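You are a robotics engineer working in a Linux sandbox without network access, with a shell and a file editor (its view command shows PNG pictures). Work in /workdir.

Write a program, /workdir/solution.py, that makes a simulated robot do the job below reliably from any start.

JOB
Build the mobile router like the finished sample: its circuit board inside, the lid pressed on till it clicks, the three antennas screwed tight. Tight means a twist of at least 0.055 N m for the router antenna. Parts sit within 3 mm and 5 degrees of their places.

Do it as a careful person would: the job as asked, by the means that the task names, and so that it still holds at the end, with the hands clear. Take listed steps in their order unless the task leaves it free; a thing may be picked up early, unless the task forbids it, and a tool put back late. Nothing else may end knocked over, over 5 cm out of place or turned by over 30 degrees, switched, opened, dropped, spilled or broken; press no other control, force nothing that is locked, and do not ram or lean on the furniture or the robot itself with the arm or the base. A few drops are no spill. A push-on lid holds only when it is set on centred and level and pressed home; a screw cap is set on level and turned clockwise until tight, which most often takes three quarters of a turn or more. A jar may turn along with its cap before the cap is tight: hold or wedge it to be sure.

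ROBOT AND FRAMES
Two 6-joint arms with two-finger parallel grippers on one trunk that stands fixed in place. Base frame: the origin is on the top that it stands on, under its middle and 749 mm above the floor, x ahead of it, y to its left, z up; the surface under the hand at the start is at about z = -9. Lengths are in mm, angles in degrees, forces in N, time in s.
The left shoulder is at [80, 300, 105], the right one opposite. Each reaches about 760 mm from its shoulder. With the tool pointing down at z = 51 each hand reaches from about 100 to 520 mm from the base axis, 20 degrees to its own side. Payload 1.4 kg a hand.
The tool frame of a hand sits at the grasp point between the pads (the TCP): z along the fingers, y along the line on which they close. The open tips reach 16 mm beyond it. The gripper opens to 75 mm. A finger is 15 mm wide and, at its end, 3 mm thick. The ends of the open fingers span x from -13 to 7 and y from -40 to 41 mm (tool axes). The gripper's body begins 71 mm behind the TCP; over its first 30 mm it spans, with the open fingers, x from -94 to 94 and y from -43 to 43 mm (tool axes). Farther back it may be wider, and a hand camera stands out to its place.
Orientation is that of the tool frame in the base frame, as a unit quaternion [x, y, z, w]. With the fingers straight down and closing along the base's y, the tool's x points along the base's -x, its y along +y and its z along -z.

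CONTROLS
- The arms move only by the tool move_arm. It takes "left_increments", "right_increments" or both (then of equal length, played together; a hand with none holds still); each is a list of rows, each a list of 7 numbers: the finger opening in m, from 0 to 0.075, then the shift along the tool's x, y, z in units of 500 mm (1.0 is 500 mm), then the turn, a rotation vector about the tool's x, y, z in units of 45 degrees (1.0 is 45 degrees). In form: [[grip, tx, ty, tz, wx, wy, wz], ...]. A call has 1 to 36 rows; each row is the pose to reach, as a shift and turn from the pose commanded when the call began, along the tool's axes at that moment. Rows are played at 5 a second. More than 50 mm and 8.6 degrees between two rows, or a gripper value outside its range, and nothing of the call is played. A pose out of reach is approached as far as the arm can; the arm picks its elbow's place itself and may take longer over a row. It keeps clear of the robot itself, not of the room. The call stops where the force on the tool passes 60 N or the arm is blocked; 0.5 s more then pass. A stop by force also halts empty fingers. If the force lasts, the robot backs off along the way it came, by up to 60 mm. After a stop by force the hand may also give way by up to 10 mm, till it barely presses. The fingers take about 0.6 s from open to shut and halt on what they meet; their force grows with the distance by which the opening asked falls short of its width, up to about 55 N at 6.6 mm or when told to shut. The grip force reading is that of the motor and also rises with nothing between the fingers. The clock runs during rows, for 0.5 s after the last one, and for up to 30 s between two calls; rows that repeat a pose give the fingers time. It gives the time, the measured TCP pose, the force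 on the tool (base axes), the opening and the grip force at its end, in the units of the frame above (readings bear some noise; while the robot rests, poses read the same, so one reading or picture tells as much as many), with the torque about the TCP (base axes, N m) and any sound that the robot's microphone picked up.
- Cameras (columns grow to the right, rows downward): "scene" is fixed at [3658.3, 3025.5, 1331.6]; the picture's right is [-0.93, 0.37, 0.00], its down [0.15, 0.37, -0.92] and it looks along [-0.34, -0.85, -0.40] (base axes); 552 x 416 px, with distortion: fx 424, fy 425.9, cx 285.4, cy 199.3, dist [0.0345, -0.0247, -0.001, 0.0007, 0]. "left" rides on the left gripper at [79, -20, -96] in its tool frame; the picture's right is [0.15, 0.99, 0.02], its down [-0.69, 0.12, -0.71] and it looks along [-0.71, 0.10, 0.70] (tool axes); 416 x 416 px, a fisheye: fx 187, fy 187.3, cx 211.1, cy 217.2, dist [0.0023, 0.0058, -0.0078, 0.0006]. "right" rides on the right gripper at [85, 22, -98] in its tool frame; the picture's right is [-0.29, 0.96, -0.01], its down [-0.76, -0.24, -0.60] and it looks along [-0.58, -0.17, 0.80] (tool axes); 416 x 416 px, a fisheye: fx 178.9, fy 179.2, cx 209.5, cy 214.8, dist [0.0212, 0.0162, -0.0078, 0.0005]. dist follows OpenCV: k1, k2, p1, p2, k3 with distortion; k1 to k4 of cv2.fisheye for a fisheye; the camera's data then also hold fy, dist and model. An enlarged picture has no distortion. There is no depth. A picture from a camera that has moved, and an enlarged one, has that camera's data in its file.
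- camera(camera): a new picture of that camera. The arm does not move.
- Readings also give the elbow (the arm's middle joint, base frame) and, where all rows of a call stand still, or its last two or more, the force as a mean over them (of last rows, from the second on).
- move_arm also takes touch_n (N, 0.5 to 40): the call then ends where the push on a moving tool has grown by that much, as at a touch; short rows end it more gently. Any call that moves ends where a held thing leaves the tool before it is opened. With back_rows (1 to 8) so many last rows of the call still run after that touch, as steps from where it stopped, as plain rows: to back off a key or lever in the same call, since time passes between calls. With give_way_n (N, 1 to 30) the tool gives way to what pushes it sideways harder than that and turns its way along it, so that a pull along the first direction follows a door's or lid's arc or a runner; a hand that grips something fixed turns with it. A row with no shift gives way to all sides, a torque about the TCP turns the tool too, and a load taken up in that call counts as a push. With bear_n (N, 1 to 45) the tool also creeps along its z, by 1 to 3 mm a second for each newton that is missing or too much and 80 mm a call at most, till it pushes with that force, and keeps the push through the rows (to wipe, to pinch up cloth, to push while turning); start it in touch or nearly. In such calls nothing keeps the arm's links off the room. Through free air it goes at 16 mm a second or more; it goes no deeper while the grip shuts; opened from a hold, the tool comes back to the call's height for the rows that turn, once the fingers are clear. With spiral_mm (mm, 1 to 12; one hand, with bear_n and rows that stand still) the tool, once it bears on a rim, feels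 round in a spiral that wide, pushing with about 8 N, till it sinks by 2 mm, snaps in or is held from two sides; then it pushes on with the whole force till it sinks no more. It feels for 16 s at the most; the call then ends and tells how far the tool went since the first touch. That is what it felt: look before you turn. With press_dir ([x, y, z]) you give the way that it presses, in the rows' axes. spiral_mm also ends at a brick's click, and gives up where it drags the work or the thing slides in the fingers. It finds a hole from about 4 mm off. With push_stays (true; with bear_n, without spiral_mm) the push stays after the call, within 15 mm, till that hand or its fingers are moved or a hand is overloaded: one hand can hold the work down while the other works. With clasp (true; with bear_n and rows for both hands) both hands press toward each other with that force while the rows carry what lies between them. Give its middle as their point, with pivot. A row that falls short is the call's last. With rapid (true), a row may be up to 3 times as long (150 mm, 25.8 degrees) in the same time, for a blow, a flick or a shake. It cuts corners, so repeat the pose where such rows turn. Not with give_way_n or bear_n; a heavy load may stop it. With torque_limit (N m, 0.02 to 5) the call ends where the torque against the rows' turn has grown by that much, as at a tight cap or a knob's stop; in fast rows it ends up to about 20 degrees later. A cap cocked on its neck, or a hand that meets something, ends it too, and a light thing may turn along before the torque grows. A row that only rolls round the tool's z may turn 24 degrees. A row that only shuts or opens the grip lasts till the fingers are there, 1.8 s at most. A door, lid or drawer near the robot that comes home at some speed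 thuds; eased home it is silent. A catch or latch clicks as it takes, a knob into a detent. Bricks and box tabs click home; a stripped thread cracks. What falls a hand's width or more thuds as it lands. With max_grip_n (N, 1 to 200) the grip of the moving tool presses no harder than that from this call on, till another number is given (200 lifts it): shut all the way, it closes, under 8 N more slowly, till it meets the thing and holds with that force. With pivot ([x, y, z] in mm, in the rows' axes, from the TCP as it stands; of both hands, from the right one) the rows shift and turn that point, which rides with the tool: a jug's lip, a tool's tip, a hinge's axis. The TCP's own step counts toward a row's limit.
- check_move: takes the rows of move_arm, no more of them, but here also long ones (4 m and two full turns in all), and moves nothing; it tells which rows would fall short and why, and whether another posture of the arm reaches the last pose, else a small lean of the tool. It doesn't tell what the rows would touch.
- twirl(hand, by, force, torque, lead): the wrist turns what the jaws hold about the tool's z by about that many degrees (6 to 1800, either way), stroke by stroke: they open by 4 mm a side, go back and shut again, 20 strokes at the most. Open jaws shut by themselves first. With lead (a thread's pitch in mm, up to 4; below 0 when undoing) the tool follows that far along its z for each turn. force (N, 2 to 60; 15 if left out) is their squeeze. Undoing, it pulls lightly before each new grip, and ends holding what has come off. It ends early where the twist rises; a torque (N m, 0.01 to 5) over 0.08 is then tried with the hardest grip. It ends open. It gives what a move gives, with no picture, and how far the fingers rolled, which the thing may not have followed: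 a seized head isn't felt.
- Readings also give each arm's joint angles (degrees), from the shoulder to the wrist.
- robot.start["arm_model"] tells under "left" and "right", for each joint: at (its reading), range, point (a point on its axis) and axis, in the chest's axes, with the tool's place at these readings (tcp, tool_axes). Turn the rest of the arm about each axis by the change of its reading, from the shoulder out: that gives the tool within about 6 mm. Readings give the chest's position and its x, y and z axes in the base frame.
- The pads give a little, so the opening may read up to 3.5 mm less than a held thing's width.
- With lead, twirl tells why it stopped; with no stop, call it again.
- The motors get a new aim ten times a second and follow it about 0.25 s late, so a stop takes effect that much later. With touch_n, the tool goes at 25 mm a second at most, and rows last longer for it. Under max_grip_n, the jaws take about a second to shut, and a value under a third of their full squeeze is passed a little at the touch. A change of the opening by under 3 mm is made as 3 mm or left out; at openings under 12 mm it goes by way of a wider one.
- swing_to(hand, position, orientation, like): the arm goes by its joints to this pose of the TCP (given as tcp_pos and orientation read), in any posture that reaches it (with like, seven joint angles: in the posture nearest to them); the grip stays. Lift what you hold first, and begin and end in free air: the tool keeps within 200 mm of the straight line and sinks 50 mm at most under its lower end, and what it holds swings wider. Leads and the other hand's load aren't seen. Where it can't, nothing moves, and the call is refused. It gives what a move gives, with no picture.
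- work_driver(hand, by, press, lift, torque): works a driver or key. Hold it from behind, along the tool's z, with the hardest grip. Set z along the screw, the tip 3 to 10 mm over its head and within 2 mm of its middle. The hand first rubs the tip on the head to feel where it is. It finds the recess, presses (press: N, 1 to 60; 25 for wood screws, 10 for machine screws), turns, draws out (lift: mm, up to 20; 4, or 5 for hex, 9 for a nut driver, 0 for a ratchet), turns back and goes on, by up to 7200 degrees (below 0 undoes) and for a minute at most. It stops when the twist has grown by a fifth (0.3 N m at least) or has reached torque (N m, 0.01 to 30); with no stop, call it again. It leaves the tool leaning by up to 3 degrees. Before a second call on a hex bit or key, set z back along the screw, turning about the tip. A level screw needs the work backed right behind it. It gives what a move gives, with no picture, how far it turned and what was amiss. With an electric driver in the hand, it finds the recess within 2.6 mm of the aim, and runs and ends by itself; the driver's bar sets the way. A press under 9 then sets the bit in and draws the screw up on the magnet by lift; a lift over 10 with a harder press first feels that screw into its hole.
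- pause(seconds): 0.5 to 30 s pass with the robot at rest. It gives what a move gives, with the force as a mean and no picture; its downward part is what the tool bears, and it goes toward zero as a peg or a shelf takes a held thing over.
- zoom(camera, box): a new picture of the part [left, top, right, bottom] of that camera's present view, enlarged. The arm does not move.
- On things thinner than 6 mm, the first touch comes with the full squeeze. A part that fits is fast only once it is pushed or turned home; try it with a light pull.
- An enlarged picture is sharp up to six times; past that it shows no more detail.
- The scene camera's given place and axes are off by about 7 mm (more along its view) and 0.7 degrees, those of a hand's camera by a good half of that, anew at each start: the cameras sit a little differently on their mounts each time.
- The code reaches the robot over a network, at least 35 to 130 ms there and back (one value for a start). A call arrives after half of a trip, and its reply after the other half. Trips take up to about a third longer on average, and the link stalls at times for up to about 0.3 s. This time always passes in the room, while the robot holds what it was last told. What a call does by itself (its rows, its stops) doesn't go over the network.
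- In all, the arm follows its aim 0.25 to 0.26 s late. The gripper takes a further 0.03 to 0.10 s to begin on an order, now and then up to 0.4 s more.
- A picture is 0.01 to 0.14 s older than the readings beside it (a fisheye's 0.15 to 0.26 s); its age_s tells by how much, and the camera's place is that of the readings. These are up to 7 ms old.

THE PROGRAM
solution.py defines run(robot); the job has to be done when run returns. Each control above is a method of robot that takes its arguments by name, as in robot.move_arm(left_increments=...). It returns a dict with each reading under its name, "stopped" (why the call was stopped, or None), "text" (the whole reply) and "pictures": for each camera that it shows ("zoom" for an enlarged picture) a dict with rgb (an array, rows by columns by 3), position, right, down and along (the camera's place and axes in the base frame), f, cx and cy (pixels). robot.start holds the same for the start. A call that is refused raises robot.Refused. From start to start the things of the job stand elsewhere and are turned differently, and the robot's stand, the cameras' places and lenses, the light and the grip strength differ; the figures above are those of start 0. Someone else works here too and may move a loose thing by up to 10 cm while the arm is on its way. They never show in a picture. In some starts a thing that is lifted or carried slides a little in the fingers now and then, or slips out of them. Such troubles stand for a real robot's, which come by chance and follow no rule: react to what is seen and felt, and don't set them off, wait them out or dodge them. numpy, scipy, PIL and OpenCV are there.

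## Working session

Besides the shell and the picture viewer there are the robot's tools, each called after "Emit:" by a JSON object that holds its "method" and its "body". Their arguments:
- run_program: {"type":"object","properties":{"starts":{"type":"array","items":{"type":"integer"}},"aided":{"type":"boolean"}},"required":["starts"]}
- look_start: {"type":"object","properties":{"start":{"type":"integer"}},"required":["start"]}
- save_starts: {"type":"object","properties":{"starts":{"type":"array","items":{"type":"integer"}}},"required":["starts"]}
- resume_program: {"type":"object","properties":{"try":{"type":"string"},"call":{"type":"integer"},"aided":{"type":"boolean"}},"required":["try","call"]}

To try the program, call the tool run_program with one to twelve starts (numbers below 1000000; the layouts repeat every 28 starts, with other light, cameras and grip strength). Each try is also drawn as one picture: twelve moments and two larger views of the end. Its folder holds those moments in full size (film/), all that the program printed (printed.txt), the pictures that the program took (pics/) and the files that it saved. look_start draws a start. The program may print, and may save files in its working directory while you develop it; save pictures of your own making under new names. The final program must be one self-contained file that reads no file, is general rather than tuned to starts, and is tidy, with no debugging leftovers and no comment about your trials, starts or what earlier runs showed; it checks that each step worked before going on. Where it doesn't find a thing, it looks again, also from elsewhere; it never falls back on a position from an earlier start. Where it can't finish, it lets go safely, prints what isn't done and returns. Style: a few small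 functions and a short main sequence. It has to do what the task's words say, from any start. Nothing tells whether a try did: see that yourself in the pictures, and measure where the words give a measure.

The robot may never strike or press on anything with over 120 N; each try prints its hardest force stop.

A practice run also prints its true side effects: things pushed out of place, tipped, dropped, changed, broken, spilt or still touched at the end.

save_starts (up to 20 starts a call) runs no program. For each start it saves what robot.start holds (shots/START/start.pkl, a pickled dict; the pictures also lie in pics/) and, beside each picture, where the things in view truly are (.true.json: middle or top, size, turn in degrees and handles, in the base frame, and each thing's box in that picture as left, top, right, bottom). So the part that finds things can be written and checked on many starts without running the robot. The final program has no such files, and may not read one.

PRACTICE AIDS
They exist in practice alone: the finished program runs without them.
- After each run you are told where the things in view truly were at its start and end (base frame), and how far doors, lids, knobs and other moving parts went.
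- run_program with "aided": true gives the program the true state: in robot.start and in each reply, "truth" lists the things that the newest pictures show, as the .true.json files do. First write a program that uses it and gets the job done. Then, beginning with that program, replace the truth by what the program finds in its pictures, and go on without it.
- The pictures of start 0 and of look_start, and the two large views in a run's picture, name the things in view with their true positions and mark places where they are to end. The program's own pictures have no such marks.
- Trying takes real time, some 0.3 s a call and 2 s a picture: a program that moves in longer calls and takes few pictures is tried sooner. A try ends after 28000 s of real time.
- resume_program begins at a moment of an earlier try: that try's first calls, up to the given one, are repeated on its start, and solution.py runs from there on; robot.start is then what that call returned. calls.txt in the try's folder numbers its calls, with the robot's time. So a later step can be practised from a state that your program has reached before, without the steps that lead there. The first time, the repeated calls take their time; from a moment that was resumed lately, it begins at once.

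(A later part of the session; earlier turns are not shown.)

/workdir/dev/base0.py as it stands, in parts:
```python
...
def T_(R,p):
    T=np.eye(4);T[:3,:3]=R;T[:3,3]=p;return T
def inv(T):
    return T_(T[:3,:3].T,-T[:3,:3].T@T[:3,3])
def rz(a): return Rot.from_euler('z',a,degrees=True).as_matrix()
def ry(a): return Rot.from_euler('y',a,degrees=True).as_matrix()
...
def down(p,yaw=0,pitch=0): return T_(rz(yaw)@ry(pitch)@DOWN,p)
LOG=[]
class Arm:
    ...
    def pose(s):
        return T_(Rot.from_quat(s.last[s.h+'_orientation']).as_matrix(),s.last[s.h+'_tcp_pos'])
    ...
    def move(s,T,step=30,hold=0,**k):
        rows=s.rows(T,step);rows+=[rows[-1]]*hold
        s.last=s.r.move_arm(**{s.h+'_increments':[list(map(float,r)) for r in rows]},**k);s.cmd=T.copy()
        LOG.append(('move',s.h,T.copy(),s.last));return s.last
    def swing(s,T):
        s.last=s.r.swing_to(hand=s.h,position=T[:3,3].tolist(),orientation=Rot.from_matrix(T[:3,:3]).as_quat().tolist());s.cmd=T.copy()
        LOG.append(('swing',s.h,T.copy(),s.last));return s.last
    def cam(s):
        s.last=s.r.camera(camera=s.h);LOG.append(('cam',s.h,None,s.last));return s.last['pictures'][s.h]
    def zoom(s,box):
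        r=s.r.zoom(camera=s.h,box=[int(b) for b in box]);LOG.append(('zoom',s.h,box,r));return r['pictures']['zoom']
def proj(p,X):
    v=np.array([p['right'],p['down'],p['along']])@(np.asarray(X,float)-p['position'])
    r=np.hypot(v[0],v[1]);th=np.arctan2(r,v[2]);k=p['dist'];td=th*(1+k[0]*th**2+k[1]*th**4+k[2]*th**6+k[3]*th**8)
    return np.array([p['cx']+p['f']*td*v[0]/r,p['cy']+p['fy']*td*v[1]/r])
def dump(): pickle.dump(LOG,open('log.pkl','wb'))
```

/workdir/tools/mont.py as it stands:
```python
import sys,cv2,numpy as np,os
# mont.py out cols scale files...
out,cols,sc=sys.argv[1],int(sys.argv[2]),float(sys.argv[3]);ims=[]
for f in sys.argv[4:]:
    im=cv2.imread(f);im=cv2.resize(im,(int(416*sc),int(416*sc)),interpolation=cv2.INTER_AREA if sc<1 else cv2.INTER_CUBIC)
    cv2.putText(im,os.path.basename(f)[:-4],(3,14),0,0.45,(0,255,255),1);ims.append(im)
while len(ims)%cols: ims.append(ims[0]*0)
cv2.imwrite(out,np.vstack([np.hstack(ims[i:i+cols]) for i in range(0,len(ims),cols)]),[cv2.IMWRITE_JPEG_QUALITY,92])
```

Emit:
{"method": "run_program", "body": {"starts": [16]}}

```text
start 16: the program ran to its end; ended at 45 s after 46 calls; force stops 0; side effects: none; picture: runs/005_start16/film.png
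truly, at the start (base frame, mm): router bottom shell middle [194.0, -105.0, 15.0], turned 107.0 degrees; router circuit board middle [382.0, -285.0, 4.0], turned -85.0 degrees; router lid middle [373.0, -23.0, 5.0], turned -114.0 degrees; router antenna middle [142.0, 175.0, 40.0], turned 134.0 degrees; router antenna middle [167.0, 138.0, 40.0], turned 34.0 degrees; router antenna middle [191.0, 102.0, 40.0], turned 61.0 degrees; antenna holder middle [167.0, 138.0, 8.0], turned -56.0 degrees
truly, at the end (base frame, mm): router bottom shell middle [194.0, -105.0, 15.0], turned 107.0 degrees; router circuit board middle [382.0, -285.0, 4.0], turned -85.0 degrees; router lid middle [373.0, -23.0, 5.0], turned -114.0 degrees; router antenna middle [142.0, 175.0, 40.0], turned 134.0 degrees; router antenna middle [167.0, 138.0, 40.0], turned 34.0 degrees; router antenna middle [191.0, 102.0, 40.0], turned 61.0 degrees; antenna holder middle [167.0, 138.0, 8.0], turned -56.0 degrees
[-2.5  3.3 -0.6] [-0.3  0.9  0.1] [47.1, 18.6, 0.0, 91.1, 71.0, 89.6, 27.0] [-1.4, -2.9, -1.7]
y cmd [0. 6. 0.] got [-2.4  3.2 -0.6] [-0.3  0.8  0.1] [47.0, 18.6, 0.0, 91.1, 71.0, 89.6, 27.0] [-0.9, -1.9, -0.5]
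y cmd [0. 5. 0.] got [-2.4  3.1 -0.5] [-0.3  0.8  0.1] [47.0, 18.6, 0.0, 91.2, 71.0, 89.6, 27.0] [0.9, -0.7, -1.4]
y cmd [0. 4. 0.] got [-2.4  3.1 -0.5] [-0.3  0.8  0.1] [47.0, 18.6, 0.0, 91.2, 71.0, 89.6, 27.0] [-0.5, -0.4, -0.4]
y cmd [0. 3. 0.] got [-2.   2.8 -0.6] [-0.3  0.8  0. ] [46.9, 18.6, 0.0, 91.2, 71.0, 89.6, 27.0] [-0.3, 0.0, 0.7]
y cmd [0. 2. 0.] got [-1.9  2.6 -0.6] [-0.3  0.8  0. ] [46.9, 18.5, 0.0, 91.2, 71.0, 89.6, 26.9] [1.3, 1.0, -0.5]
y cmd [0. 0. 0.] got [-1.5  2.2 -0.7] [-0.3  0.8 -0.2] [46.8, 18.5, 0.0, 91.2, 71.0, 89.6, 26.9] [2.4, 2.1, 1.5]
z cmd [0. 0. 1.] got [-1.4  2.1 -0.7] [-0.3  0.8 -0.2] [46.7, 18.5, 0.0, 91.2, 71.0, 89.6, 26.9] [1.9, 0.9, 0.2]
z cmd [0. 0. 2.] got [-1.4  2.1 -0.6] [-0.3  0.8 -0.2] [46.7, 18.5, 0.0, 91.2, 71.0, 89.6, 26.9] [1.0, 1.6, 1.0]
z cmd [0. 0. 3.] got [-1.7  2.3 -0.6] [-0.3  0.8 -0.1] [46.8, 18.5, 0.0, 91.2, 71.0, 89.6, 26.9] [0.6, 2.1, 0.0]
z cmd [0. 0. 4.] got [-1.6  2.1 -0.5] [-0.3  0.9 -0.1] [46.8, 18.5, 0.0, 91.2, 71.1, 89.6, 26.9] [-0.8, 0.5, -1.1]
z cmd [0. 0. 6.] got [-1.8  1.8 -0.4] [-0.3  0.9 -0.2] [46.8, 18.5, 0.0, 91.2, 71.2, 89.6, 26.9] [-0.7, -0.3, -1.4]
z cmd [0. 0. 8.] got [-2.3  1.1  0. ] [-0.5  1.  -0.2] [46.8, 18.5, 0.0, 91.2, 71.4, 89.6, 26.9] [-0.6, -0.5, -0.6]
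z cmd [0. 0. 7.] got [-2.4  1.   0. ] [-0.7  1.  -0.2] [46.8, 18.5, 0.0, 91.2, 71.4, 89.6, 26.9] [-1.2, -0.7, -1.8]
z cmd [0. 0. 6.] got [-2.4  1.1  0. ] [-0.5  1.  -0.2] [46.8, 18.5, 0.0, 91.2, 71.4, 89.6, 26.9] [1.3, 1.6, -1.5]
z cmd [0. 0. 5.] got [-2.3  1.1 -0.1] [-0.5  1.  -0.2] [46.8, 18.5, 0.0, 91.2, 71.3, 89.6, 26.9] [1.8, 1.6, -0.5]
z cmd [0. 0. 4.] got [-2.2  1.2 -0.1] [-0.5  1.  -0.2] [46.8, 18.5, 0.0, 91.2, 71.3, 89.6, 26.9] [1.2, 1.7, -0.4]
z cmd [0. 0. 3.] got [-2.2  1.3 -0.2] [-0.5  1.  -0.2] [46.8, 18.5, 0.0, 91.2, 71.3, 89.6, 26.9] [1.4, 1.9, 0.5]
z cmd [0. 0. 2.] got [-2.2  1.3 -0.2] [-0.5  1.  -0.2] [46.8, 18.5, 0.0, 91.2, 71.3, 89.6, 26.9] [1.3, 2.6, 0.5]
z cmd [0. 0. 0.] got [-2.   1.6 -0.3] [-0.4  1.  -0.2] [46.8, 18.5, 0.0, 91.2, 71.2, 89.6, 26.9] [2.7, 2.9, 1.4]
pause cmd [0. 0. 0.] got [-1.8  1.8 -0.3] [-0.4  1.  -0.2] [46.8, 18.5, 0.0, 91.2, 71.2, 89.6, 26.9] [1.2, 2.3, 1.4]
pause cmd [0. 0. 0.] got [-1.8  1.8 -0.3] [-0.4  1.  -0.2] [46.8, 18.5, 0.0, 91.2, 71.2, 89.6, 26.9] [2.2, 2.3, 1.1]
```

```bash
cd /workdir; cat $(ls -d runs/*|tail -1)/printed.txt | head -36
```

```text
start cmd [0. 0. 0.] got [-4.4 -3.1  1.6] [-1.2  1.8  0.5] [46.6, 18.5, 0.0, 91.0, 72.7, 89.6, 26.1] [0.9, 2.1, 1.0]
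pause cmd [0. 0. 0.] got [-0.5  0.8 -0.5] [-0.3  0.9  0.5] [46.6, 18.5, 0.0, 91.2, 71.0, 89.6, 26.1] [2.9, 2.2, 1.2]
pause cmd [0. 0. 0.] got [-0.5  0.8 -0.5] [-0.3  0.9  0.5] [46.6, 18.5, 0.0, 91.2, 71.0, 89.6, 26.1] [1.7, 2.9, 1.1]
pause cmd [0. 0. 0.] got [-0.5  0.8 -0.5] [-0.3  0.9  0.5] [46.6, 18.5, 0.0, 91.2, 71.0, 89.6, 26.1] [2.3, 2.8, 0.6]
x cmd [1. 0. 0.] got [-0.4  0.8 -0.4] [-0.3  0.9  0.5] [46.6, 18.5, 0.0, 91.2, 71.0, 89.6, 26.1] [2.4, 2.3, 1.2]
x cmd [2. 0. 0.] got [-0.4  0.8 -0.4] [-0.3  0.9  0.5] [46.6, 18.6, 0.0, 91.2, 71.1, 89.6, 26.1] [1.0, 1.8, 1.0]
x cmd [3. 0. 0.] got [-0.3  0.8 -0.4] [-0.3  0.9  0.5] [46.6, 18.6, 0.0, 91.2, 71.1, 89.6, 26.1] [0.2, 1.6, 0.1]
x cmd [4. 0. 0.] got [-0.1  0.7 -0.4] [-0.4  0.9  0.4] [46.5, 18.6, 0.0, 91.1, 71.1, 89.6, 26.1] [-1.4, 0.8, 0.3]
x cmd [6. 0. 0.] got [ 0.7  0.2 -0.8] [-0.4  0.9  0.3] [46.4, 18.6, 0.0, 91.1, 71.1, 89.6, 26.1] [-0.5, 0.5, -0.3]
x cmd [8. 0. 0.] got [ 1.7 -0.8 -0.7] [-0.3  0.9  0. ] [46.1, 18.6, 0.0, 91.1, 71.1, 89.6, 26.1] [-1.7, -1.7, -0.8]
x cmd [7. 0. 0.] got [ 1.6 -0.8 -0.7] [-0.3  0.9  0. ] [46.1, 18.6, 0.0, 91.1, 71.1, 89.6, 26.1] [-1.9, -1.0, -0.7]
x cmd [6. 0. 0.] got [ 1.6 -0.7 -0.7] [-0.3  0.9  0. ] [46.1, 18.6, 0.0, 91.1, 71.1, 89.6, 26.1] [-1.3, -1.0, -1.1]
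x cmd [5. 0. 0.] got [ 1.4 -0.6 -0.7] [-0.3  0.9  0. ] [46.2, 18.6, 0.0, 91.1, 71.1, 89.6, 26.1] [-1.9, -0.6, -0.2]
x cmd [4. 0. 0.] got [ 1.3 -0.6 -0.7] [-0.3  0.9  0. ] [46.2, 18.6, 0.0, 91.1, 71.1, 89.6, 26.1] [0.1, 0.3, -0.1]
x cmd [3. 0. 0.] got [ 0.8 -0.2 -0.6] [-0.3  0.9  0.2] [46.3, 18.6, 0.0, 91.2, 71.1, 89.6, 26.1] [0.7, 1.9, 0.6]
x cmd [2. 0. 0.] got [ 0.6  0.  -0.6] [-0.3  0.9  0.2] [46.3, 18.6, 0.0, 91.2, 71.1, 89.6, 26.1] [0.8, 0.7, -0.3]
x cmd [0. 0. 0.] got [ 0.1  0.  -0.7] [-0.3  0.9  0.3] [46.4, 18.5, 0.0, 91.2, 71.0, 89.6, 26.1] [2.2, 2.3, 1.1]
y cmd [0. 1. 0.] got [ 0.1  0.4 -0.8] [-0.3  0.8  0.3] [46.4, 18.5, 0.0, 91.2, 71.0, 89.6, 26.2] [2.7, 1.8, 1.0]
y cmd [0. 2. 0.] got [ 0.1  0.7 -0.6] [-0.3  0.8  0.1] [46.5, 18.6, 0.0, 91.2, 71.0, 89.6, 26.4] [1.9, 0.7, 0.5]
y cmd [0. 3. 0.] got [-0.1  0.9 -0.6] [-0.3  0.8  0.1] [46.5, 18.6, 0.0, 91.2, 71.0, 89.6, 26.4] [1.6, 1.8, 0.8]
y cmd [0. 4. 0.] got [-0.6  1.6 -0.6] [-0.3  0.8  0.1] [46.7, 18.6, 0.0, 91.2, 71.0, 89.6, 26.6] [1.4, 0.1, -0.2]
y cmd [0. 6. 0.] got [-2.2  2.9 -0.6] [-0.3  0.8  0.1] [47.0, 18.6, 0.0, 91.2, 71.0, 89.6, 26.9] [-0.9, -1.5, 0.1]
y cmd [0. 8. 0.] got [-2.5  3.3 -0.6] [-0.3  0.9  0.1] [47.1, 18.6, 0.0, 91.1, 71.0, 89.6, 27.0] [-1.4, -2.9, -1.6]
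y cmd [0. 7. 0.] got [-2.5  3.3 -0.6] [-0.3  0.9  0.1] [47.1, 18.6, 0.0, 91.1, 71.0, 89.6, 27.0] [-1.4, -2.9, -1.7]
y cmd [0. 6. 0.] got [-2.4  3.2 -0.6] [-0.3  0.8  0.1] [47.0, 18.6, 0.0, 91.1, 71.0, 89.6, 27.0] [-0.9, -1.9, -0.5]
y cmd [0. 5. 0.] got [-2.4  3.1 -0.5] [-0.3  0.8  0.1] [47.0, 18.6, 0.0, 91.2, 71.0, 89.6, 27.0] [0.9, -0.7, -1.4]
y cmd [0. 4. 0.] got [-2.4  3.1 -0.5] [-0.3  0.8  0.1] [47.0, 18.6, 0.0, 91.2, 71.0, 89.6, 27.0] [-0.5, -0.4, -0.4]
y cmd [0. 3. 0.] got [-2.   2.8 -0.6] [-0.3  0.8  0. ] [46.9, 18.6, 0.0, 91.2, 71.0, 89.6, 27.0] [-0.3, 0.0, 0.7]
y cmd [0. 2. 0.] got [-1.9  2.6 -0.6] [-0.3  0.8  0. ] [46.9, 18.5, 0.0, 91.2, 71.0, 89.6, 26.9] [1.3, 1.0, -0.5]
y cmd [0. 0. 0.] got [-1.5  2.2 -0.7] [-0.3  0.8 -0.2] [46.8, 18.5, 0.0, 91.2, 71.0, 89.6, 26.9] [2.4, 2.1, 1.5]
z cmd [0. 0. 1.] got [-1.4  2.1 -0.7] [-0.3  0.8 -0.2] [46.7, 18.5, 0.0, 91.2, 71.0, 89.6, 26.9] [1.9, 0.9, 0.2]
z cmd [0. 0. 2.] got [-1.4  2.1 -0.6] [-0.3  0.8 -0.2] [46.7, 18.5, 0.0, 91.2, 71.0, 89.6, 26.9] [1.0, 1.6, 1.0]
z cmd [0. 0. 3.] got [-1.7  2.3 -0.6] [-0.3  0.8 -0.1] [46.8, 18.5, 0.0, 91.2, 71.0, 89.6, 26.9] [0.6, 2.1, 0.0]
z cmd [0. 0. 4.] got [-1.6  2.1 -0.5] [-0.3  0.9 -0.1] [46.8, 18.5, 0.0, 91.2, 71.1, 89.6, 26.9] [-0.8, 0.5, -1.1]
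z cmd [0. 0. 6.] got [-1.8  1.8 -0.4] [-0.3  0.9 -0.2] [46.8, 18.5, 0.0, 91.2, 71.2, 89.6, 26.9] [-0.7, -0.3, -1.4]
z cmd [0. 0. 8.] got [-2.3  1.1  0. ] [-0.5  1.  -0.2] [46.8, 18.5, 0.0, 91.2, 71.4, 89.6, 26.9] [-0.6, -0.5, -0.6]
```

```bash
cd /workdir; cat >> dev/base0.py <<'E'
def rx(a): return Rot.from_euler('x',a,degrees=True).as_matrix()
def fk(h,q):
    """q: azimuth, shoulder, elbow, wrist pitch, wrist side, roll"""
    T=T_(rz(q[0]),[60,300 if h=='left' else -300,105])@T_(ry(q[1]),[20,0,0])@T_(ry(q[2]),[0,0,264])@T_(ry(q[3]),[-60,0,245])@T_(rx(q[4]),[0,0,74])@T_(rz(q[5]),[0,0,0])
    return T@T_(np.eye(3),[44,0,166.2])
def ik(h,T):
    w=(T@[-44,0,-166.2,1])[:3]-[60,300 if h=='left' else -300,105]
    az=np.degrees(np.arctan2(w[1],w[0]))
    pitch,side,roll=Rot.from_matrix(ry(-180)@rz(-az)@T[:3,:3]).as_euler('YXZ',degrees=True);pitch+=180
    v=rz(-az)@w-ry(pitch)@[0,0,74]-[20,0,0]
    d=np.hypot(v[0],v[2]);a,b=264,np.hypot(60,245)
    el=np.degrees(np.arccos(np.clip((d*d-a*a-b*b)/(2*a*b),-1,1)))
    sh=np.degrees(np.arctan2(v[0],v[2])-np.arccos(np.clip((d*d+a*a-b*b)/(2*a*d),-1,1)))
    el+=np.degrees(np.arctan2(60,245))
    return np.array([az,sh,el,pitch-sh-el,side,roll])
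E
cat > /tmp/a.py <<'E'
exec(open('/workdir/dev/base0.py').read())
L=pickle.load(open('/workdir/runs/004_start16/log.pkl','rb'))
for k,h,T,r in L:
    if k=='move':
        P=T_(Rot.from_quat(r[h+'_orientation']).as_matrix(),r[h+'_tcp_pos'])
        q=ik(h,P);print(h,q.round(2),r[h+'_joint angles'],np.abs(fk(h,q)-P).max().round(4))
E
python3 /tmp/a.py
cat > dev/e3.py <<'E'
def run(robot):
    L,R=Arm(robot,'left'),Arm(robot,'right')
    out=[]
    try:
        T0=down([260,-60,100],20)
        R.swing(down([260,-60,130],20))
        R.move(T0,hold=3);q0=ik('right',T0)
        for d in list(np.arange(0.25,4.1,.25))+list(np.arange(3.75,-4.1,-.25))+list(np.arange(-3.75,0.1,.25)):
            R.move(fk('right',q0+d*np.array([1,1,-1,1,1,1])),hold=1)
            out.append([d,*((ik('right',R.pose())-q0)*[1,1,-1,1,1,1])])
    finally: dump();np.save('out.npy',out)
E
cat dev/base0.py dev/e3.py > solution.py
```

```text
right [ 2.2  29.81 66.16 82.87 -0.43  0.72] [2.2, 29.8, 0.0, 66.2, 82.9, 89.5, 0.7] 0.0
right [ 2.34 29.99 67.95 81.71 -0.45  0.62] [2.3, 30.0, 0.0, 68.0, 81.7, 89.5, 0.6] 0.0
right [  8.84  21.6   91.32  69.01  -0.51 -41.12] [8.8, 21.7, 0.0, 91.2, 69.0, 89.5, -41.1] 0.0
right [ 34.39  41.38  50.21  86.76  -0.6  -11.14] [34.4, 41.4, 0.0, 50.3, 86.8, 89.4, -11.1] 0.0
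right [ 34.43  41.08  53.13  85.31  -0.6  -10.71] [34.4, 41.1, 0.0, 53.1, 85.3, 89.4, -10.7] 0.0
right [ 38.77  29.1   84.1   68.69  -0.34 -52.93] [38.7, 29.1, 0.0, 84.1, 68.7, 89.6, -53.0] 0.0
right [ 43.99  -4.09 111.63  71.3   -0.43 -17.09] [43.9, -4.1, 0.0, 111.6, 71.3, 89.6, -17.1] 0.0
right [ 44.04  -4.14 115.18  70.15  -0.43 -14.94] [44.0, -4.2, 0.0, 115.2, 70.2, 89.5, -15.0] 0.0
right [ 52.3  -15.36 132.28  63.65  -0.34 -53.64] [52.3, -15.3, 0.0, 132.2, 63.7, 89.6, -53.6] 0.0
right [-19.37  -3.5  106.31  76.33   0.27 -24.64] [-19.3, -3.5, 0.0, 106.3, 76.3, 90.3, -24.6] 0.0
left [-55.94   2.13  98.32  80.2    0.73   0.93] [56.0, 2.1, 0.0, 98.3, 80.2, 89.3, -0.9] 0.0
left [-56.35   2.12  98.35  80.39   0.58   0.53] [56.3, 2.1, 0.0, 98.3, 80.4, 89.4, -0.6] 0.0
left [-46.65  -7.73 113.91  74.74   0.52 -37.35] [46.7, -7.7, 0.0, 113.9, 74.7, 89.6, 37.4] 0.0
```

Emit:
{"method": "run_program", "body": {"starts": [16,0,9]}}

```text
start 16: the program ran to its end; ended at 67 s after 66 calls; force stops 0; side effects: none; picture: runs/006_start16/film.png
truly, at the start (base frame, mm): router bottom shell middle [194.0, -105.0, 15.0], turned 107.0 degrees; router circuit board middle [382.0, -285.0, 4.0], turned -85.0 degrees; router lid middle [373.0, -23.0, 5.0], turned -114.0 degrees; router antenna middle [142.0, 175.0, 40.0], turned 134.0 degrees; router antenna middle [167.0, 138.0, 40.0], turned 34.0 degrees; router antenna middle [191.0, 102.0, 40.0], turned 61.0 degrees; antenna holder middle [167.0, 138.0, 8.0], turned -56.0 degrees
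truly, at the end (base frame, mm): router bottom shell middle [194.0, -105.0, 15.0], turned 107.0 degrees; router circuit board middle [382.0, -285.0, 4.0], turned -85.0 degrees; router lid middle [373.0, -23.0, 5.0], turned -114.0 degrees; router antenna middle [142.0, 175.0, 40.0], turned 134.0 degrees; router antenna middle [167.0, 138.0, 40.0], turned 34.0 degrees; router antenna middle [191.0, 102.0, 40.0], turned 61.0 degrees; antenna holder middle [167.0, 138.0, 8.0], turned -56.0 degrees

start 0: the program ran to its end; ended at 68 s after 66 calls; force stops 0; side effects: none; picture: runs/006_start0/film.png
truly, at the start (base frame, mm): router bottom shell middle [111.0, -151.0, 11.0], turned 12.0 degrees; router circuit board middle [277.0, -19.0, 0.0], turned 51.0 degrees; router lid middle [420.0, -294.0, 1.0], turned -87.0 degrees; antenna holder middle [207.0, 168.0, 4.0], turned -123.0 degrees
truly, at the end (base frame, mm): router bottom shell middle [111.0, -151.0, 11.0], turned 12.0 degrees; router circuit board middle [277.0, -19.0, 0.0], turned 51.0 degrees; router lid middle [420.0, -294.0, 1.0], turned -87.0 degrees; router antenna middle [232.0, 206.0, 37.0], turned 3.0 degrees; router antenna middle [207.0, 168.0, 37.0], turned 66.0 degrees; router antenna middle [183.0, 130.0, 37.0], turned -19.0 degrees; antenna holder middle [207.0, 168.0, 4.0], turned -123.0 degrees

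start 9: the program ran to its end; ended at 64 s after 66 calls; force stops 0; side effects: none; picture: runs/006_start9/film.png
truly, at the start (base frame, mm): router bottom shell middle [299.0, -229.0, 10.0], turned 173.0 degrees; router lid middle [252.0, -50.0, 0.0], turned 86.0 degrees
truly, at the end (base frame, mm): router bottom shell middle [299.0, -229.0, 10.0], turned 173.0 degrees; router circuit board middle [79.0, -164.0, 0.0], turned -31.0 degrees; router lid middle [252.0, -50.0, 0.0], turned 86.0 degrees; router antenna middle [91.0, 44.0, 35.0], turned 45.0 degrees; antenna holder middle [91.0, 1.0, 3.0], turned -91.0 degrees
```

```bash
cd /workdir; cat > tools/plot.py <<'E'
import numpy as np,cv2
COL=[(0,0,255),(0,160,0),(255,0,0),(0,160,200),(200,0,200),(160,160,0),(0,0,0),(120,120,120)]
def plot(series,w=400,h=300,title='',lim=None,dots=False):
    im=np.full((h,w,3),255,np.uint8)
    X=np.concatenate([np.asarray(s[0],float) for s in series]);Y=np.concatenate([np.asarray(s[1],float) for s in series])
    x0,x1,y0,y1=lim or (np.nanmin(X),np.nanmax(X)+1e-9,np.nanmin(Y),np.nanmax(Y)+1e-9)
    f=lambda x,y:(int(35+(x-x0)/(x1-x0)*(w-45)),int(h-18-(y-y0)/(y1-y0)*(h-35)))
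    def ticks(a,b):
        st=10**np.floor(np.log10((b-a)/4));st*=[m for m in(1,2,5,10) if (b-a)/st/m<=9][0];return np.arange(np.ceil(a/st),b/st+1e-9)*st
    for t in ticks(x0,x1): cv2.line(im,f(t,y0),f(t,y1),(220,)*3);cv2.putText(im,'%g'%round(t,6),(f(t,y0)[0]-8,h-4),0,.35,(0,0,0))
    for t in ticks(y0,y1): cv2.line(im,f(x0,t),f(x1,t),(220,)*3);cv2.putText(im,'%g'%round(t,6),(2,f(x0,t)[1]+3),0,.35,(0,0,0))
    for i,(x,y) in enumerate(series):
        p=[f(a,b) for a,b in zip(x,y) if np.isfinite(a+b)]
        if not dots: cv2.polylines(im,[np.array(p)],False,COL[i%8],1,cv2.LINE_AA)
        for q in p: cv2.circle(im,q,2 if dots else 1,COL[i%8],-1)
    cv2.putText(im,title,(40,12),0,.45,(0,0,0));return im
def grid(ims,cols):
    ims=list(ims)
    while len(ims)%cols: ims.append(ims[0]*0)
    return np.vstack([np.hstack(ims[i:i+cols]) for i in range(0,len(ims),cols)])
E
cat > /tmp/a.py <<'E'
import sys;sys.path.insert(0,'/workdir/tools')
from plot import *
D=[np.load(f'runs/006_start{s}/out.npy') for s in (16,0,9)]
cv2.imwrite('v/t.png',grid([plot([(d[:,0],d[:,j+1]) for d in D],title=f'joint {j}',lim=(-4,4,-4.5,4.5)) for j in range(6)],3))
E
python3 /tmp/a.py
```

```text
(no output)
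```

View /workdir/v/t.png

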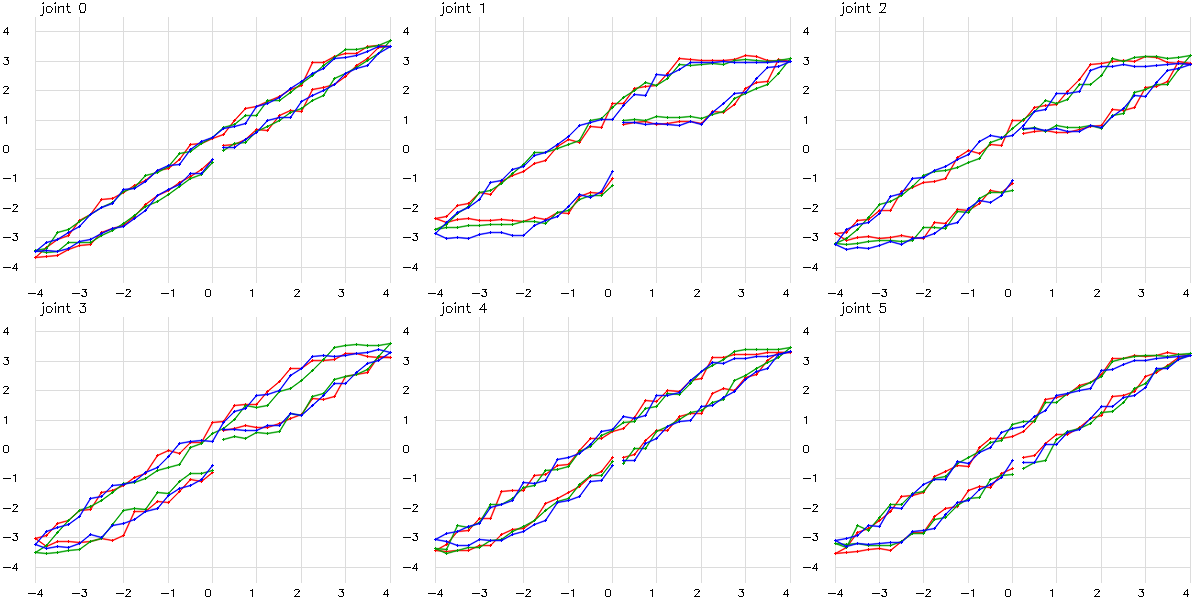

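```bash
cd /workdir; cat >> dev/base0.py <<'E'
LO=np.array([-140,-80,16,-85,-85,-115]);HI=np.array([140,110,170,86.5,85,115])
def ok(h,T):
    q=ik(h,T);return np.all(q>LO) and np.all(q<HI) and np.abs(fk(h,q)-T).max()<.1
def jmove(A,T,hold=2):
    q0,q1=ik(A.h,A.cmd),ik(A.h,T)
    n=1
    while True:
        P=[fk(A.h,q0+(q1-q0)*i/n) for i in range(n+1)]
        if all(np.linalg.norm(a[:3,3]-b[:3,3])<35 and Rot.from_matrix(a[:3,:3].T@b[:3,:3]).magnitude()<.125 for a,b in zip(P,P[1:])): break
        n+=1
    P=P[1:]+[T]*hold
    for i in range(0,len(P),20):
        rows=[]
        for X in P[i:i+20]:
            D=inv(A.cmd)@X;rows.append([float(v) for v in [A.grip/1000,*(D[:3,3]/500),*(Rot.from_matrix(D[:3,:3]).as_rotvec(degrees=True)/45)]])
        A.last=A.r.move_arm(**{A.h+'_increments':rows});A.cmd=X.copy();LOG.append(('move',A.h,X.copy(),A.last))
        if A.last['stopped'] or 'reach' in A.last['text']:
            print('!!',A.last['stopped'],[l for l in A.last['text'].split('\n') if 'reach' in l]);A.cmd=A.pose();return
def campose(A):
    p=A.r.start['pictures'][A.h];T0=T_(Rot.from_quat(A.r.start[A.h+'_orientation']).as_matrix(),A.r.start[A.h+'_tcp_pos'])
    C=A.pose()@inv(T0)@T_(np.array([p['right'],p['down'],p['along']]).T,p['position'])
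    return dict(p,position=C[:3,3],right=C[:3,0],down=C[:3,1],along=C[:3,2])
def zoom_on(A,P,m=8):
    c=campose(A);u=np.array([proj(c,X) for X in P]);lo,hi=u.min(0)-m,u.max(0)+m
    mid,w=(lo+hi)/2,(hi-lo).max()/2
    mid=np.clip(mid,w,416-w)
    return A.zoom([*(mid-w),*(mid+w)])
TR={}
def truth():
    for e in LOG:
        for t in e[3].get('truth',[]):
            TR[t['name']]=t
    return TR
E
cat > dev/e4.py <<'E'
def run(robot):
    L,R=Arm(robot,'left'),Arm(robot,'right');LOG.append(('start',None,None,robot.start))
    rng=np.random.default_rng(int(robot.start['pictures']['left']['f']*10))
    t0=time.time()
    try:
        sg={'left':-1,'right':1}
        high=lambda A,az,roll=0: fk(A.h,[az,-8,90,85,0,roll])
        for A in (L,R):
            T=A.cmd.copy();q=ik(A.h,T);jmove(A,high(A,q[0]))
        for A in (L,R):
            for az,roll in ((0,0),(40,0),(70,30)):
                jmove(A,high(A,az*sg[A.h],-roll*sg[A.h]));A.cam()
            jmove(A,high(A,0))
            for g in (0,30,75):
                A.grip=g;A.move(A.cmd,hold=4)
                zoom_on(A,[(A.pose()@[0,y,z,1])[:3] for y in (-g/2-8,g/2+8) for z in(-25,20)])
        for n in ('router circuit board','router lid','router bottom shell','antenna holder'):
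            if n not in truth(): print('not seen',n);continue
            c=np.array(truth()[n]['centre']);A=L if c[1]>0 else R
            az=np.degrees(np.arctan2(c[1]+300*sg[A.h],c[0]-60))
            jmove(A,high(A,az))
            for roll in (-100,-55,-10,35,85):
                t=truth()[n];c=np.array(t['centre'])
                for k in range(200):
                    p=c+rz(az+roll)@[rng.uniform(-10,20),rng.uniform(-10,10),0];p[2]=t['foot_top_z'][1]+rng.uniform(50,80)+(60 if 'holder' in n else 0)
                    T=down(p,az+roll+rng.uniform(-8,8));T[:3,:3]=Rot.from_rotvec([*rng.normal(0,3+k/20,2),0],degrees=True).as_matrix()@T[:3,:3]
                    if ok(A.h,T) and np.hypot(*(T@[90,0,-95,1])[:2])>90: break
                else: continue
                jmove(A,T,4)
                t=truth()[n];c=np.array(t['centre']);sz=np.array(t['size'])/2
                zoom_on(A,[c+rz(t['yaw'])@(sz*[a,b,d]) for a in(-1,1) for b in(-1,1) for d in((-1,1,6) if 'holder' in n else (-1,1))],12)
                if roll==-10: A.cam()
            jmove(A,high(A,az));jmove(A,high(A,0))
    finally: dump();print('real',time.time()-t0)
E
cat dev/base0.py dev/e4.py > solution.py
```

```text
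(no output)
```

Emit:
{"method": "run_program", "body": {"starts": [16,8,11,13], "aided": true}}

```text
start 16: the program ran to its end; ended at 132 s after 84 calls; force stops 0; side effects: none; picture: runs/007_start16/film.png
truly, at the start (base frame, mm): router bottom shell middle [194.0, -105.0, 15.0], turned 107.0 degrees; router circuit board middle [382.0, -285.0, 4.0], turned -85.0 degrees; router lid middle [373.0, -23.0, 5.0], turned -114.0 degrees; router antenna middle [142.0, 175.0, 40.0], turned 134.0 degrees; router antenna middle [167.0, 138.0, 40.0], turned 34.0 degrees; router antenna middle [191.0, 102.0, 40.0], turned 61.0 degrees; antenna holder middle [167.0, 138.0, 8.0], turned -56.0 degrees
truly, at the end (base frame, mm): router bottom shell middle [194.0, -105.0, 15.0], turned 107.0 degrees; router circuit board middle [382.0, -285.0, 4.0], turned -85.0 degrees; router lid middle [373.0, -23.0, 5.0], turned -114.0 degrees; router antenna middle [142.0, 175.0, 40.0], turned 134.0 degrees; router antenna middle [167.0, 138.0, 40.0], turned 34.0 degrees; router antenna middle [191.0, 102.0, 40.0], turned 61.0 degrees; antenna holder middle [167.0, 138.0, 8.0], turned -56.0 degrees
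real 97.3811776638031

start 8: the program ran to its end; ended at 132 s after 84 calls; force stops 0; side effects: none; picture: runs/007_start8/film.png
truly, at the start (base frame, mm): router bottom shell middle [312.0, -144.0, 19.0], turned -79.0 degrees; router circuit board middle [347.0, -269.0, 8.0], turned 45.0 degrees; router lid middle [158.0, -94.0, 8.0], turned -56.0 degrees; router antenna middle [263.0, 159.0, 45.0], turned 163.0 degrees; router antenna middle [274.0, 115.0, 45.0], turned -68.0 degrees; router antenna middle [284.0, 71.0, 45.0], turned -52.0 degrees; antenna holder middle [274.0, 115.0, 11.0], turned -77.0 degrees
truly, at the end (base frame, mm): router bottom shell middle [312.0, -144.0, 19.0], turned -79.0 degrees; router circuit board middle [347.0, -269.0, 8.0], turned 45.0 degrees; router lid middle [158.0, -94.0, 8.0], turned -56.0 degrees; router antenna middle [263.0, 159.0, 45.0], turned 163.0 degrees; router antenna middle [274.0, 115.0, 45.0], turned -68.0 degrees; router antenna middle [284.0, 71.0, 45.0], turned -52.0 degrees; antenna holder middle [274.0, 115.0, 11.0], turned -77.0 degrees
real 97.7788348197937

start 11: the program ran to its end; ended at 132 s after 84 calls; force stops 0; side effects: none; picture: runs/007_start11/film.png
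truly, at the start (base frame, mm): router bottom shell middle [319.0, -8.0, 18.0], turned -168.0 degrees; router circuit board middle [323.0, -164.0, 7.0], turned -100.0 degrees; router lid middle [148.0, -3.0, 8.0], turned 84.0 degrees; router antenna middle [275.0, 180.0, 43.0], turned 36.0 degrees; antenna holder middle [245.0, 147.0, 11.0], turned -133.0 degrees
truly, at the end (base frame, mm): router bottom shell middle [319.0, -8.0, 18.0], turned -168.0 degrees; router circuit board middle [323.0, -164.0, 7.0], turned -100.0 degrees; router lid middle [148.0, -3.0, 8.0], turned 84.0 degrees; router antenna middle [275.0, 180.0, 43.0], turned 36.0 degrees; router antenna middle [245.0, 147.0, 43.0], turned -30.0 degrees; router antenna middle [215.0, 115.0, 43.0], turned -106.0 degrees; antenna holder middle [245.0, 147.0, 11.0], turned -133.0 degrees
real 97.67859148979187

start 13: the program ran to its end; ended at 132 s after 84 calls; force stops 0; side effects: none; picture: runs/007_start13/film.png
truly, at the start (base frame, mm): router bottom shell middle [165.0, -44.0, 13.0], turned 159.0 degrees; router circuit board middle [317.0, 52.0, 1.0], turned -4.0 degrees; router lid middle [238.0, -182.0, 1.0], turned 169.0 degrees; antenna holder middle [164.0, 133.0, 5.0], turned -109.0 degrees
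truly, at the end (base frame, mm): router bottom shell middle [165.0, -44.0, 13.0], turned 159.0 degrees; router circuit board middle [365.0, -26.0, 1.0], turned 0.0 degrees; router lid middle [238.0, -182.0, 1.0], turned 169.0 degrees; router antenna middle [180.0, 178.0, 40.0], turned -149.0 degrees; router antenna middle [164.0, 133.0, 40.0], turned 80.0 degrees; router antenna middle [149.0, 88.0, 40.0], turned 165.0 degrees; antenna holder middle [164.0, 133.0, 5.0], turned -109.0 degrees
real 97.58558392524719
```

```bash
cd /workdir/runs/007_start8/pics; python3 /workdir/tools/mont.py /workdir/v/t.jpg 6 0.7 $(ls *.png | grep -v ^000)
```

```text
(no output)
```

View /workdir/v/t.jpg

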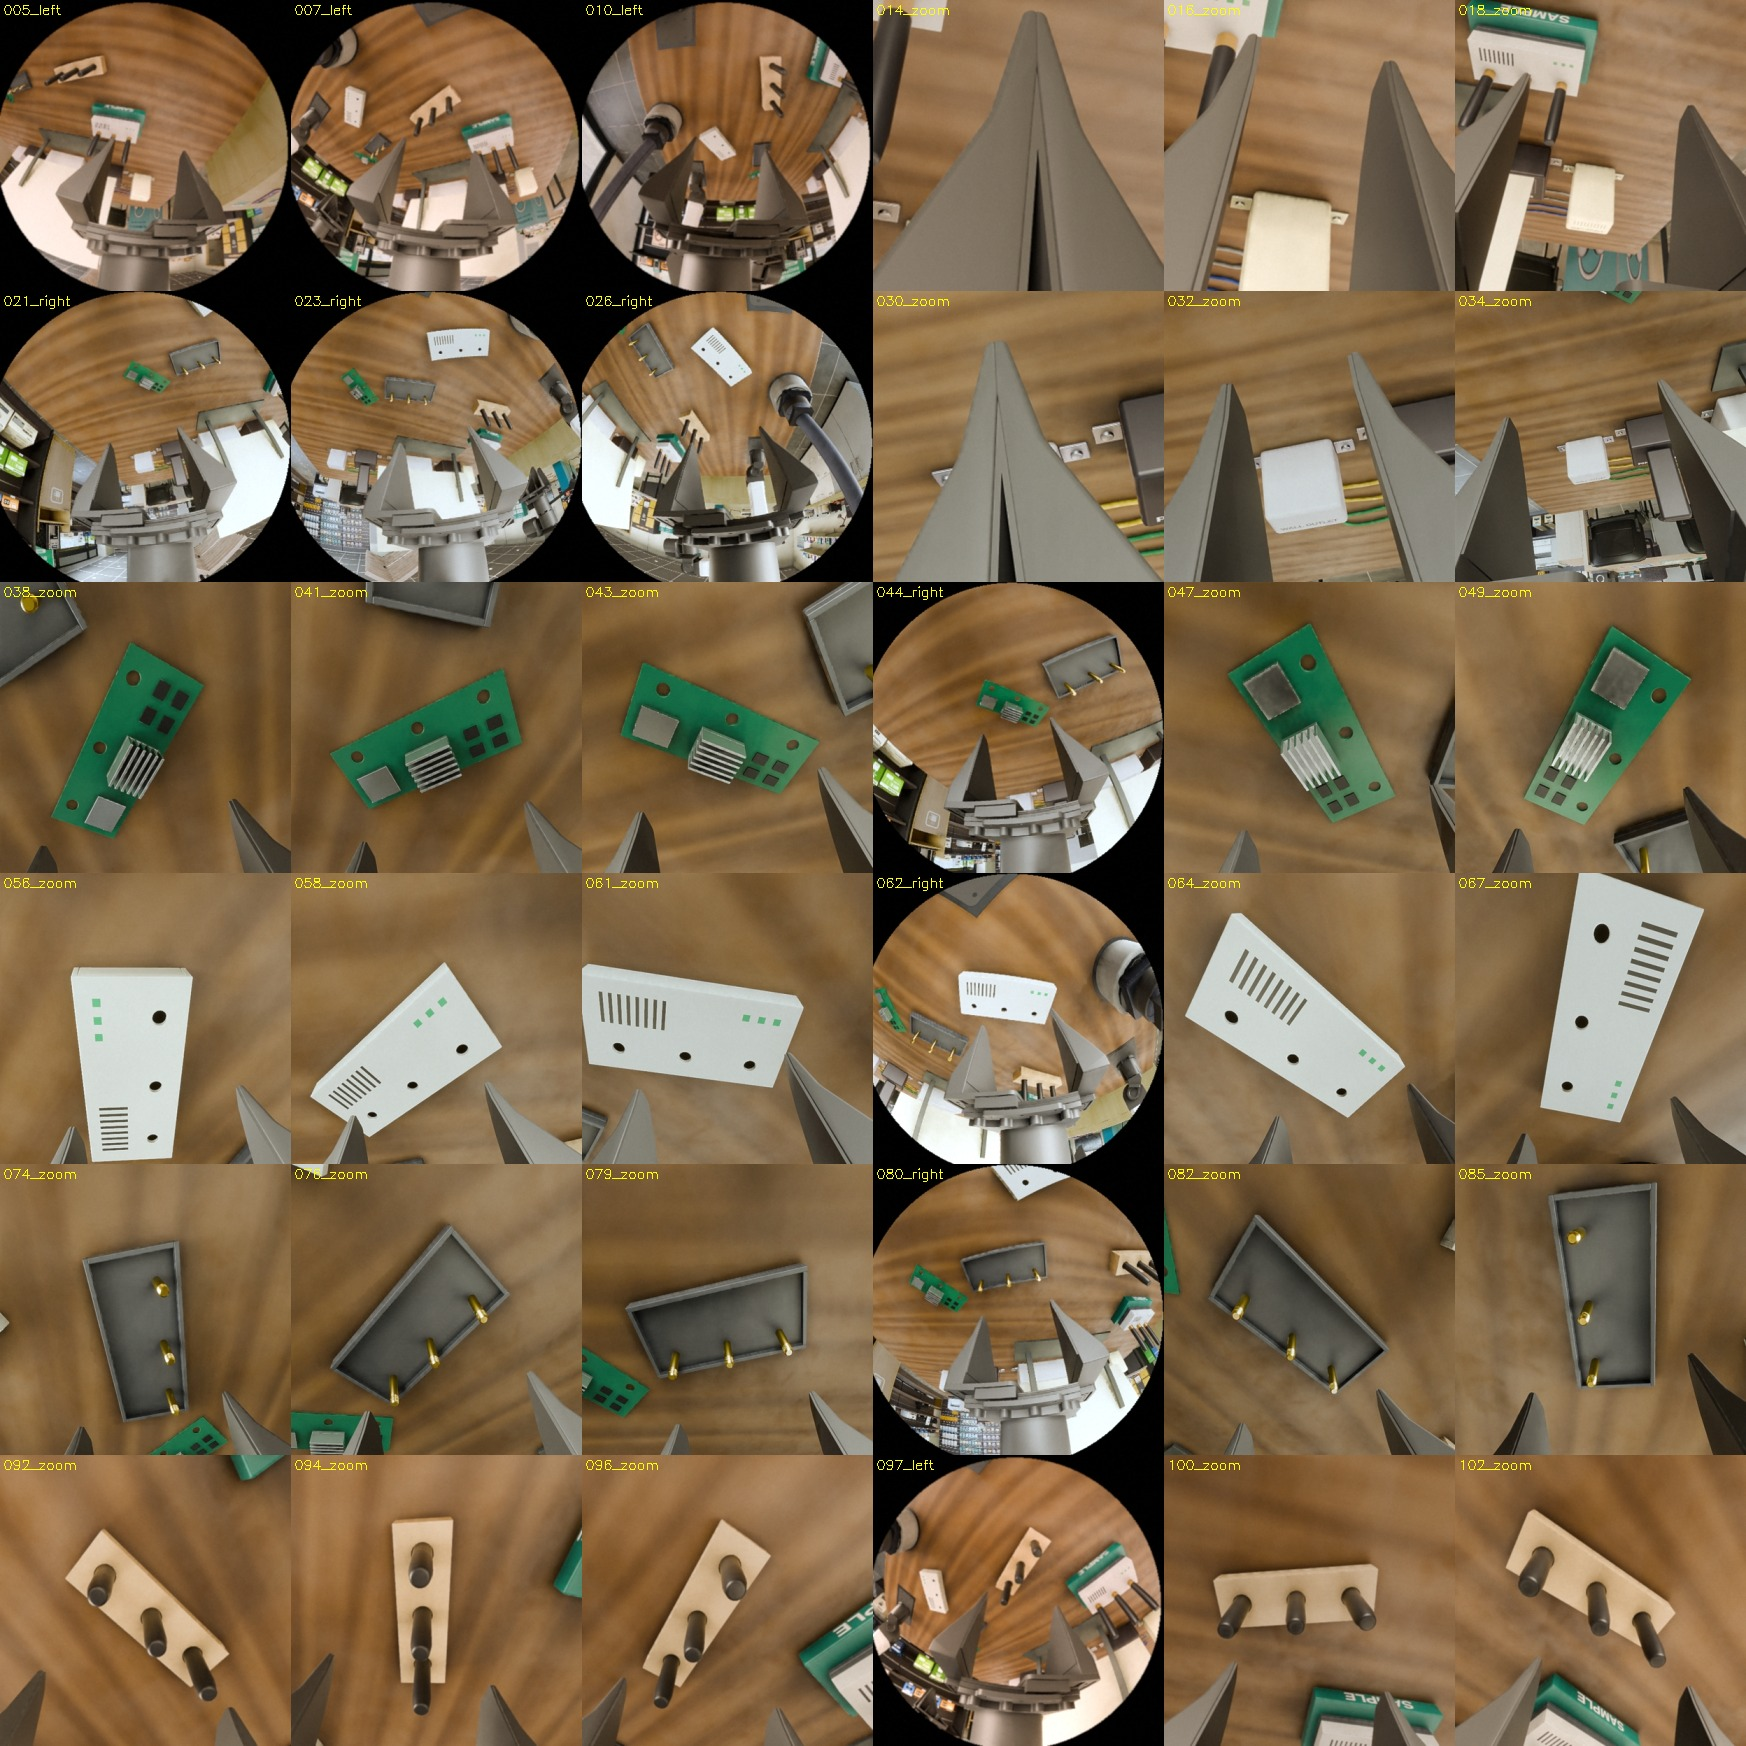

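```bash
cd /workdir; cat > /tmp/a.py <<'E'
exec(open('/workdir/dev/base0.py').read())
from scipy.optimize import least_squares
import sys;sys.path.insert(0,'tools')
from plot import grid
L=pickle.load(open('runs/007_start8/log.pkl','rb'))
Z=[e[3]['pictures']['zoom'] for e in L if e[0]=='zoom'][6:]
k=1/0.7
def rect(p,c,dims,z0,off):
    c=(np.array(c,float)-off)*416/291
    X=np.array([[-1,-1,0],[1,-1,0],[1,1,0],[-1,1,0]])*[dims[0]/2,dims[1]/2,0]+[0,0,z0]
    K=np.array([[p['f'],0,p['cx']],[0,p['f'],p['cy']],[0,0,1]])
    _,r,t=cv2.solvePnP(X,c,K,None);print(np.abs(cv2.projectPoints(X,r,t,K,None)[0][:,0]-c).max(),-cv2.Rodrigues(r)[0].T@t.ravel())
    g=np.stack(np.meshgrid(np.arange(-70,70,1/6),np.arange(35,-35,-1/6),[z0]),-1).reshape(-1,3)
    u=cv2.projectPoints(g,r,t,K,None)[0].reshape(420,840,2).astype('f4')
    im=cv2.remap(p['rgb'][:,:,::-1],u[...,0],u[...,1],cv2.INTER_CUBIC)
    for x in range(-60,61,10):
        for y in range(-30,31,10): cv2.circle(im,(420+6*x,210-6*y),1 if x*y else 2,(0,0,255),-1)
    return im
ims=[rect(Z[3],[(1228,674),(1333,824),(1394,796),(1311,624)][::1],(112,46),1.6,(1164,582)),
 rect(Z[8],[(1232,914),(1404,1067),(1349,1117),(1185,1016)][::-1],(124,58),18,(1164,873)),
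 rect(Z[14],[(1549,1196),(1578,1387),(1655,1387),(1657,1186)],(124,58),10,(1455,1164)),
 rect(Z[16],[(392,1521),(401,1683),(447,1683),(453,1520)],(130,40),24,(291,1455))]
cv2.imwrite('v/t.jpg',grid(ims,2))
E
python3 /tmp/a.py
```

```text
1.7271462647929923 [-90.51364268  33.40389819 183.1116631 ]
1.9307442057602202 [-35.87870749  55.2932     161.81407753]
1.4166435336443328 [-59.48104386  23.28490063 196.64299517]
2.1669684993679965 [-81.13838861   6.59658644 235.5223349 ]
```

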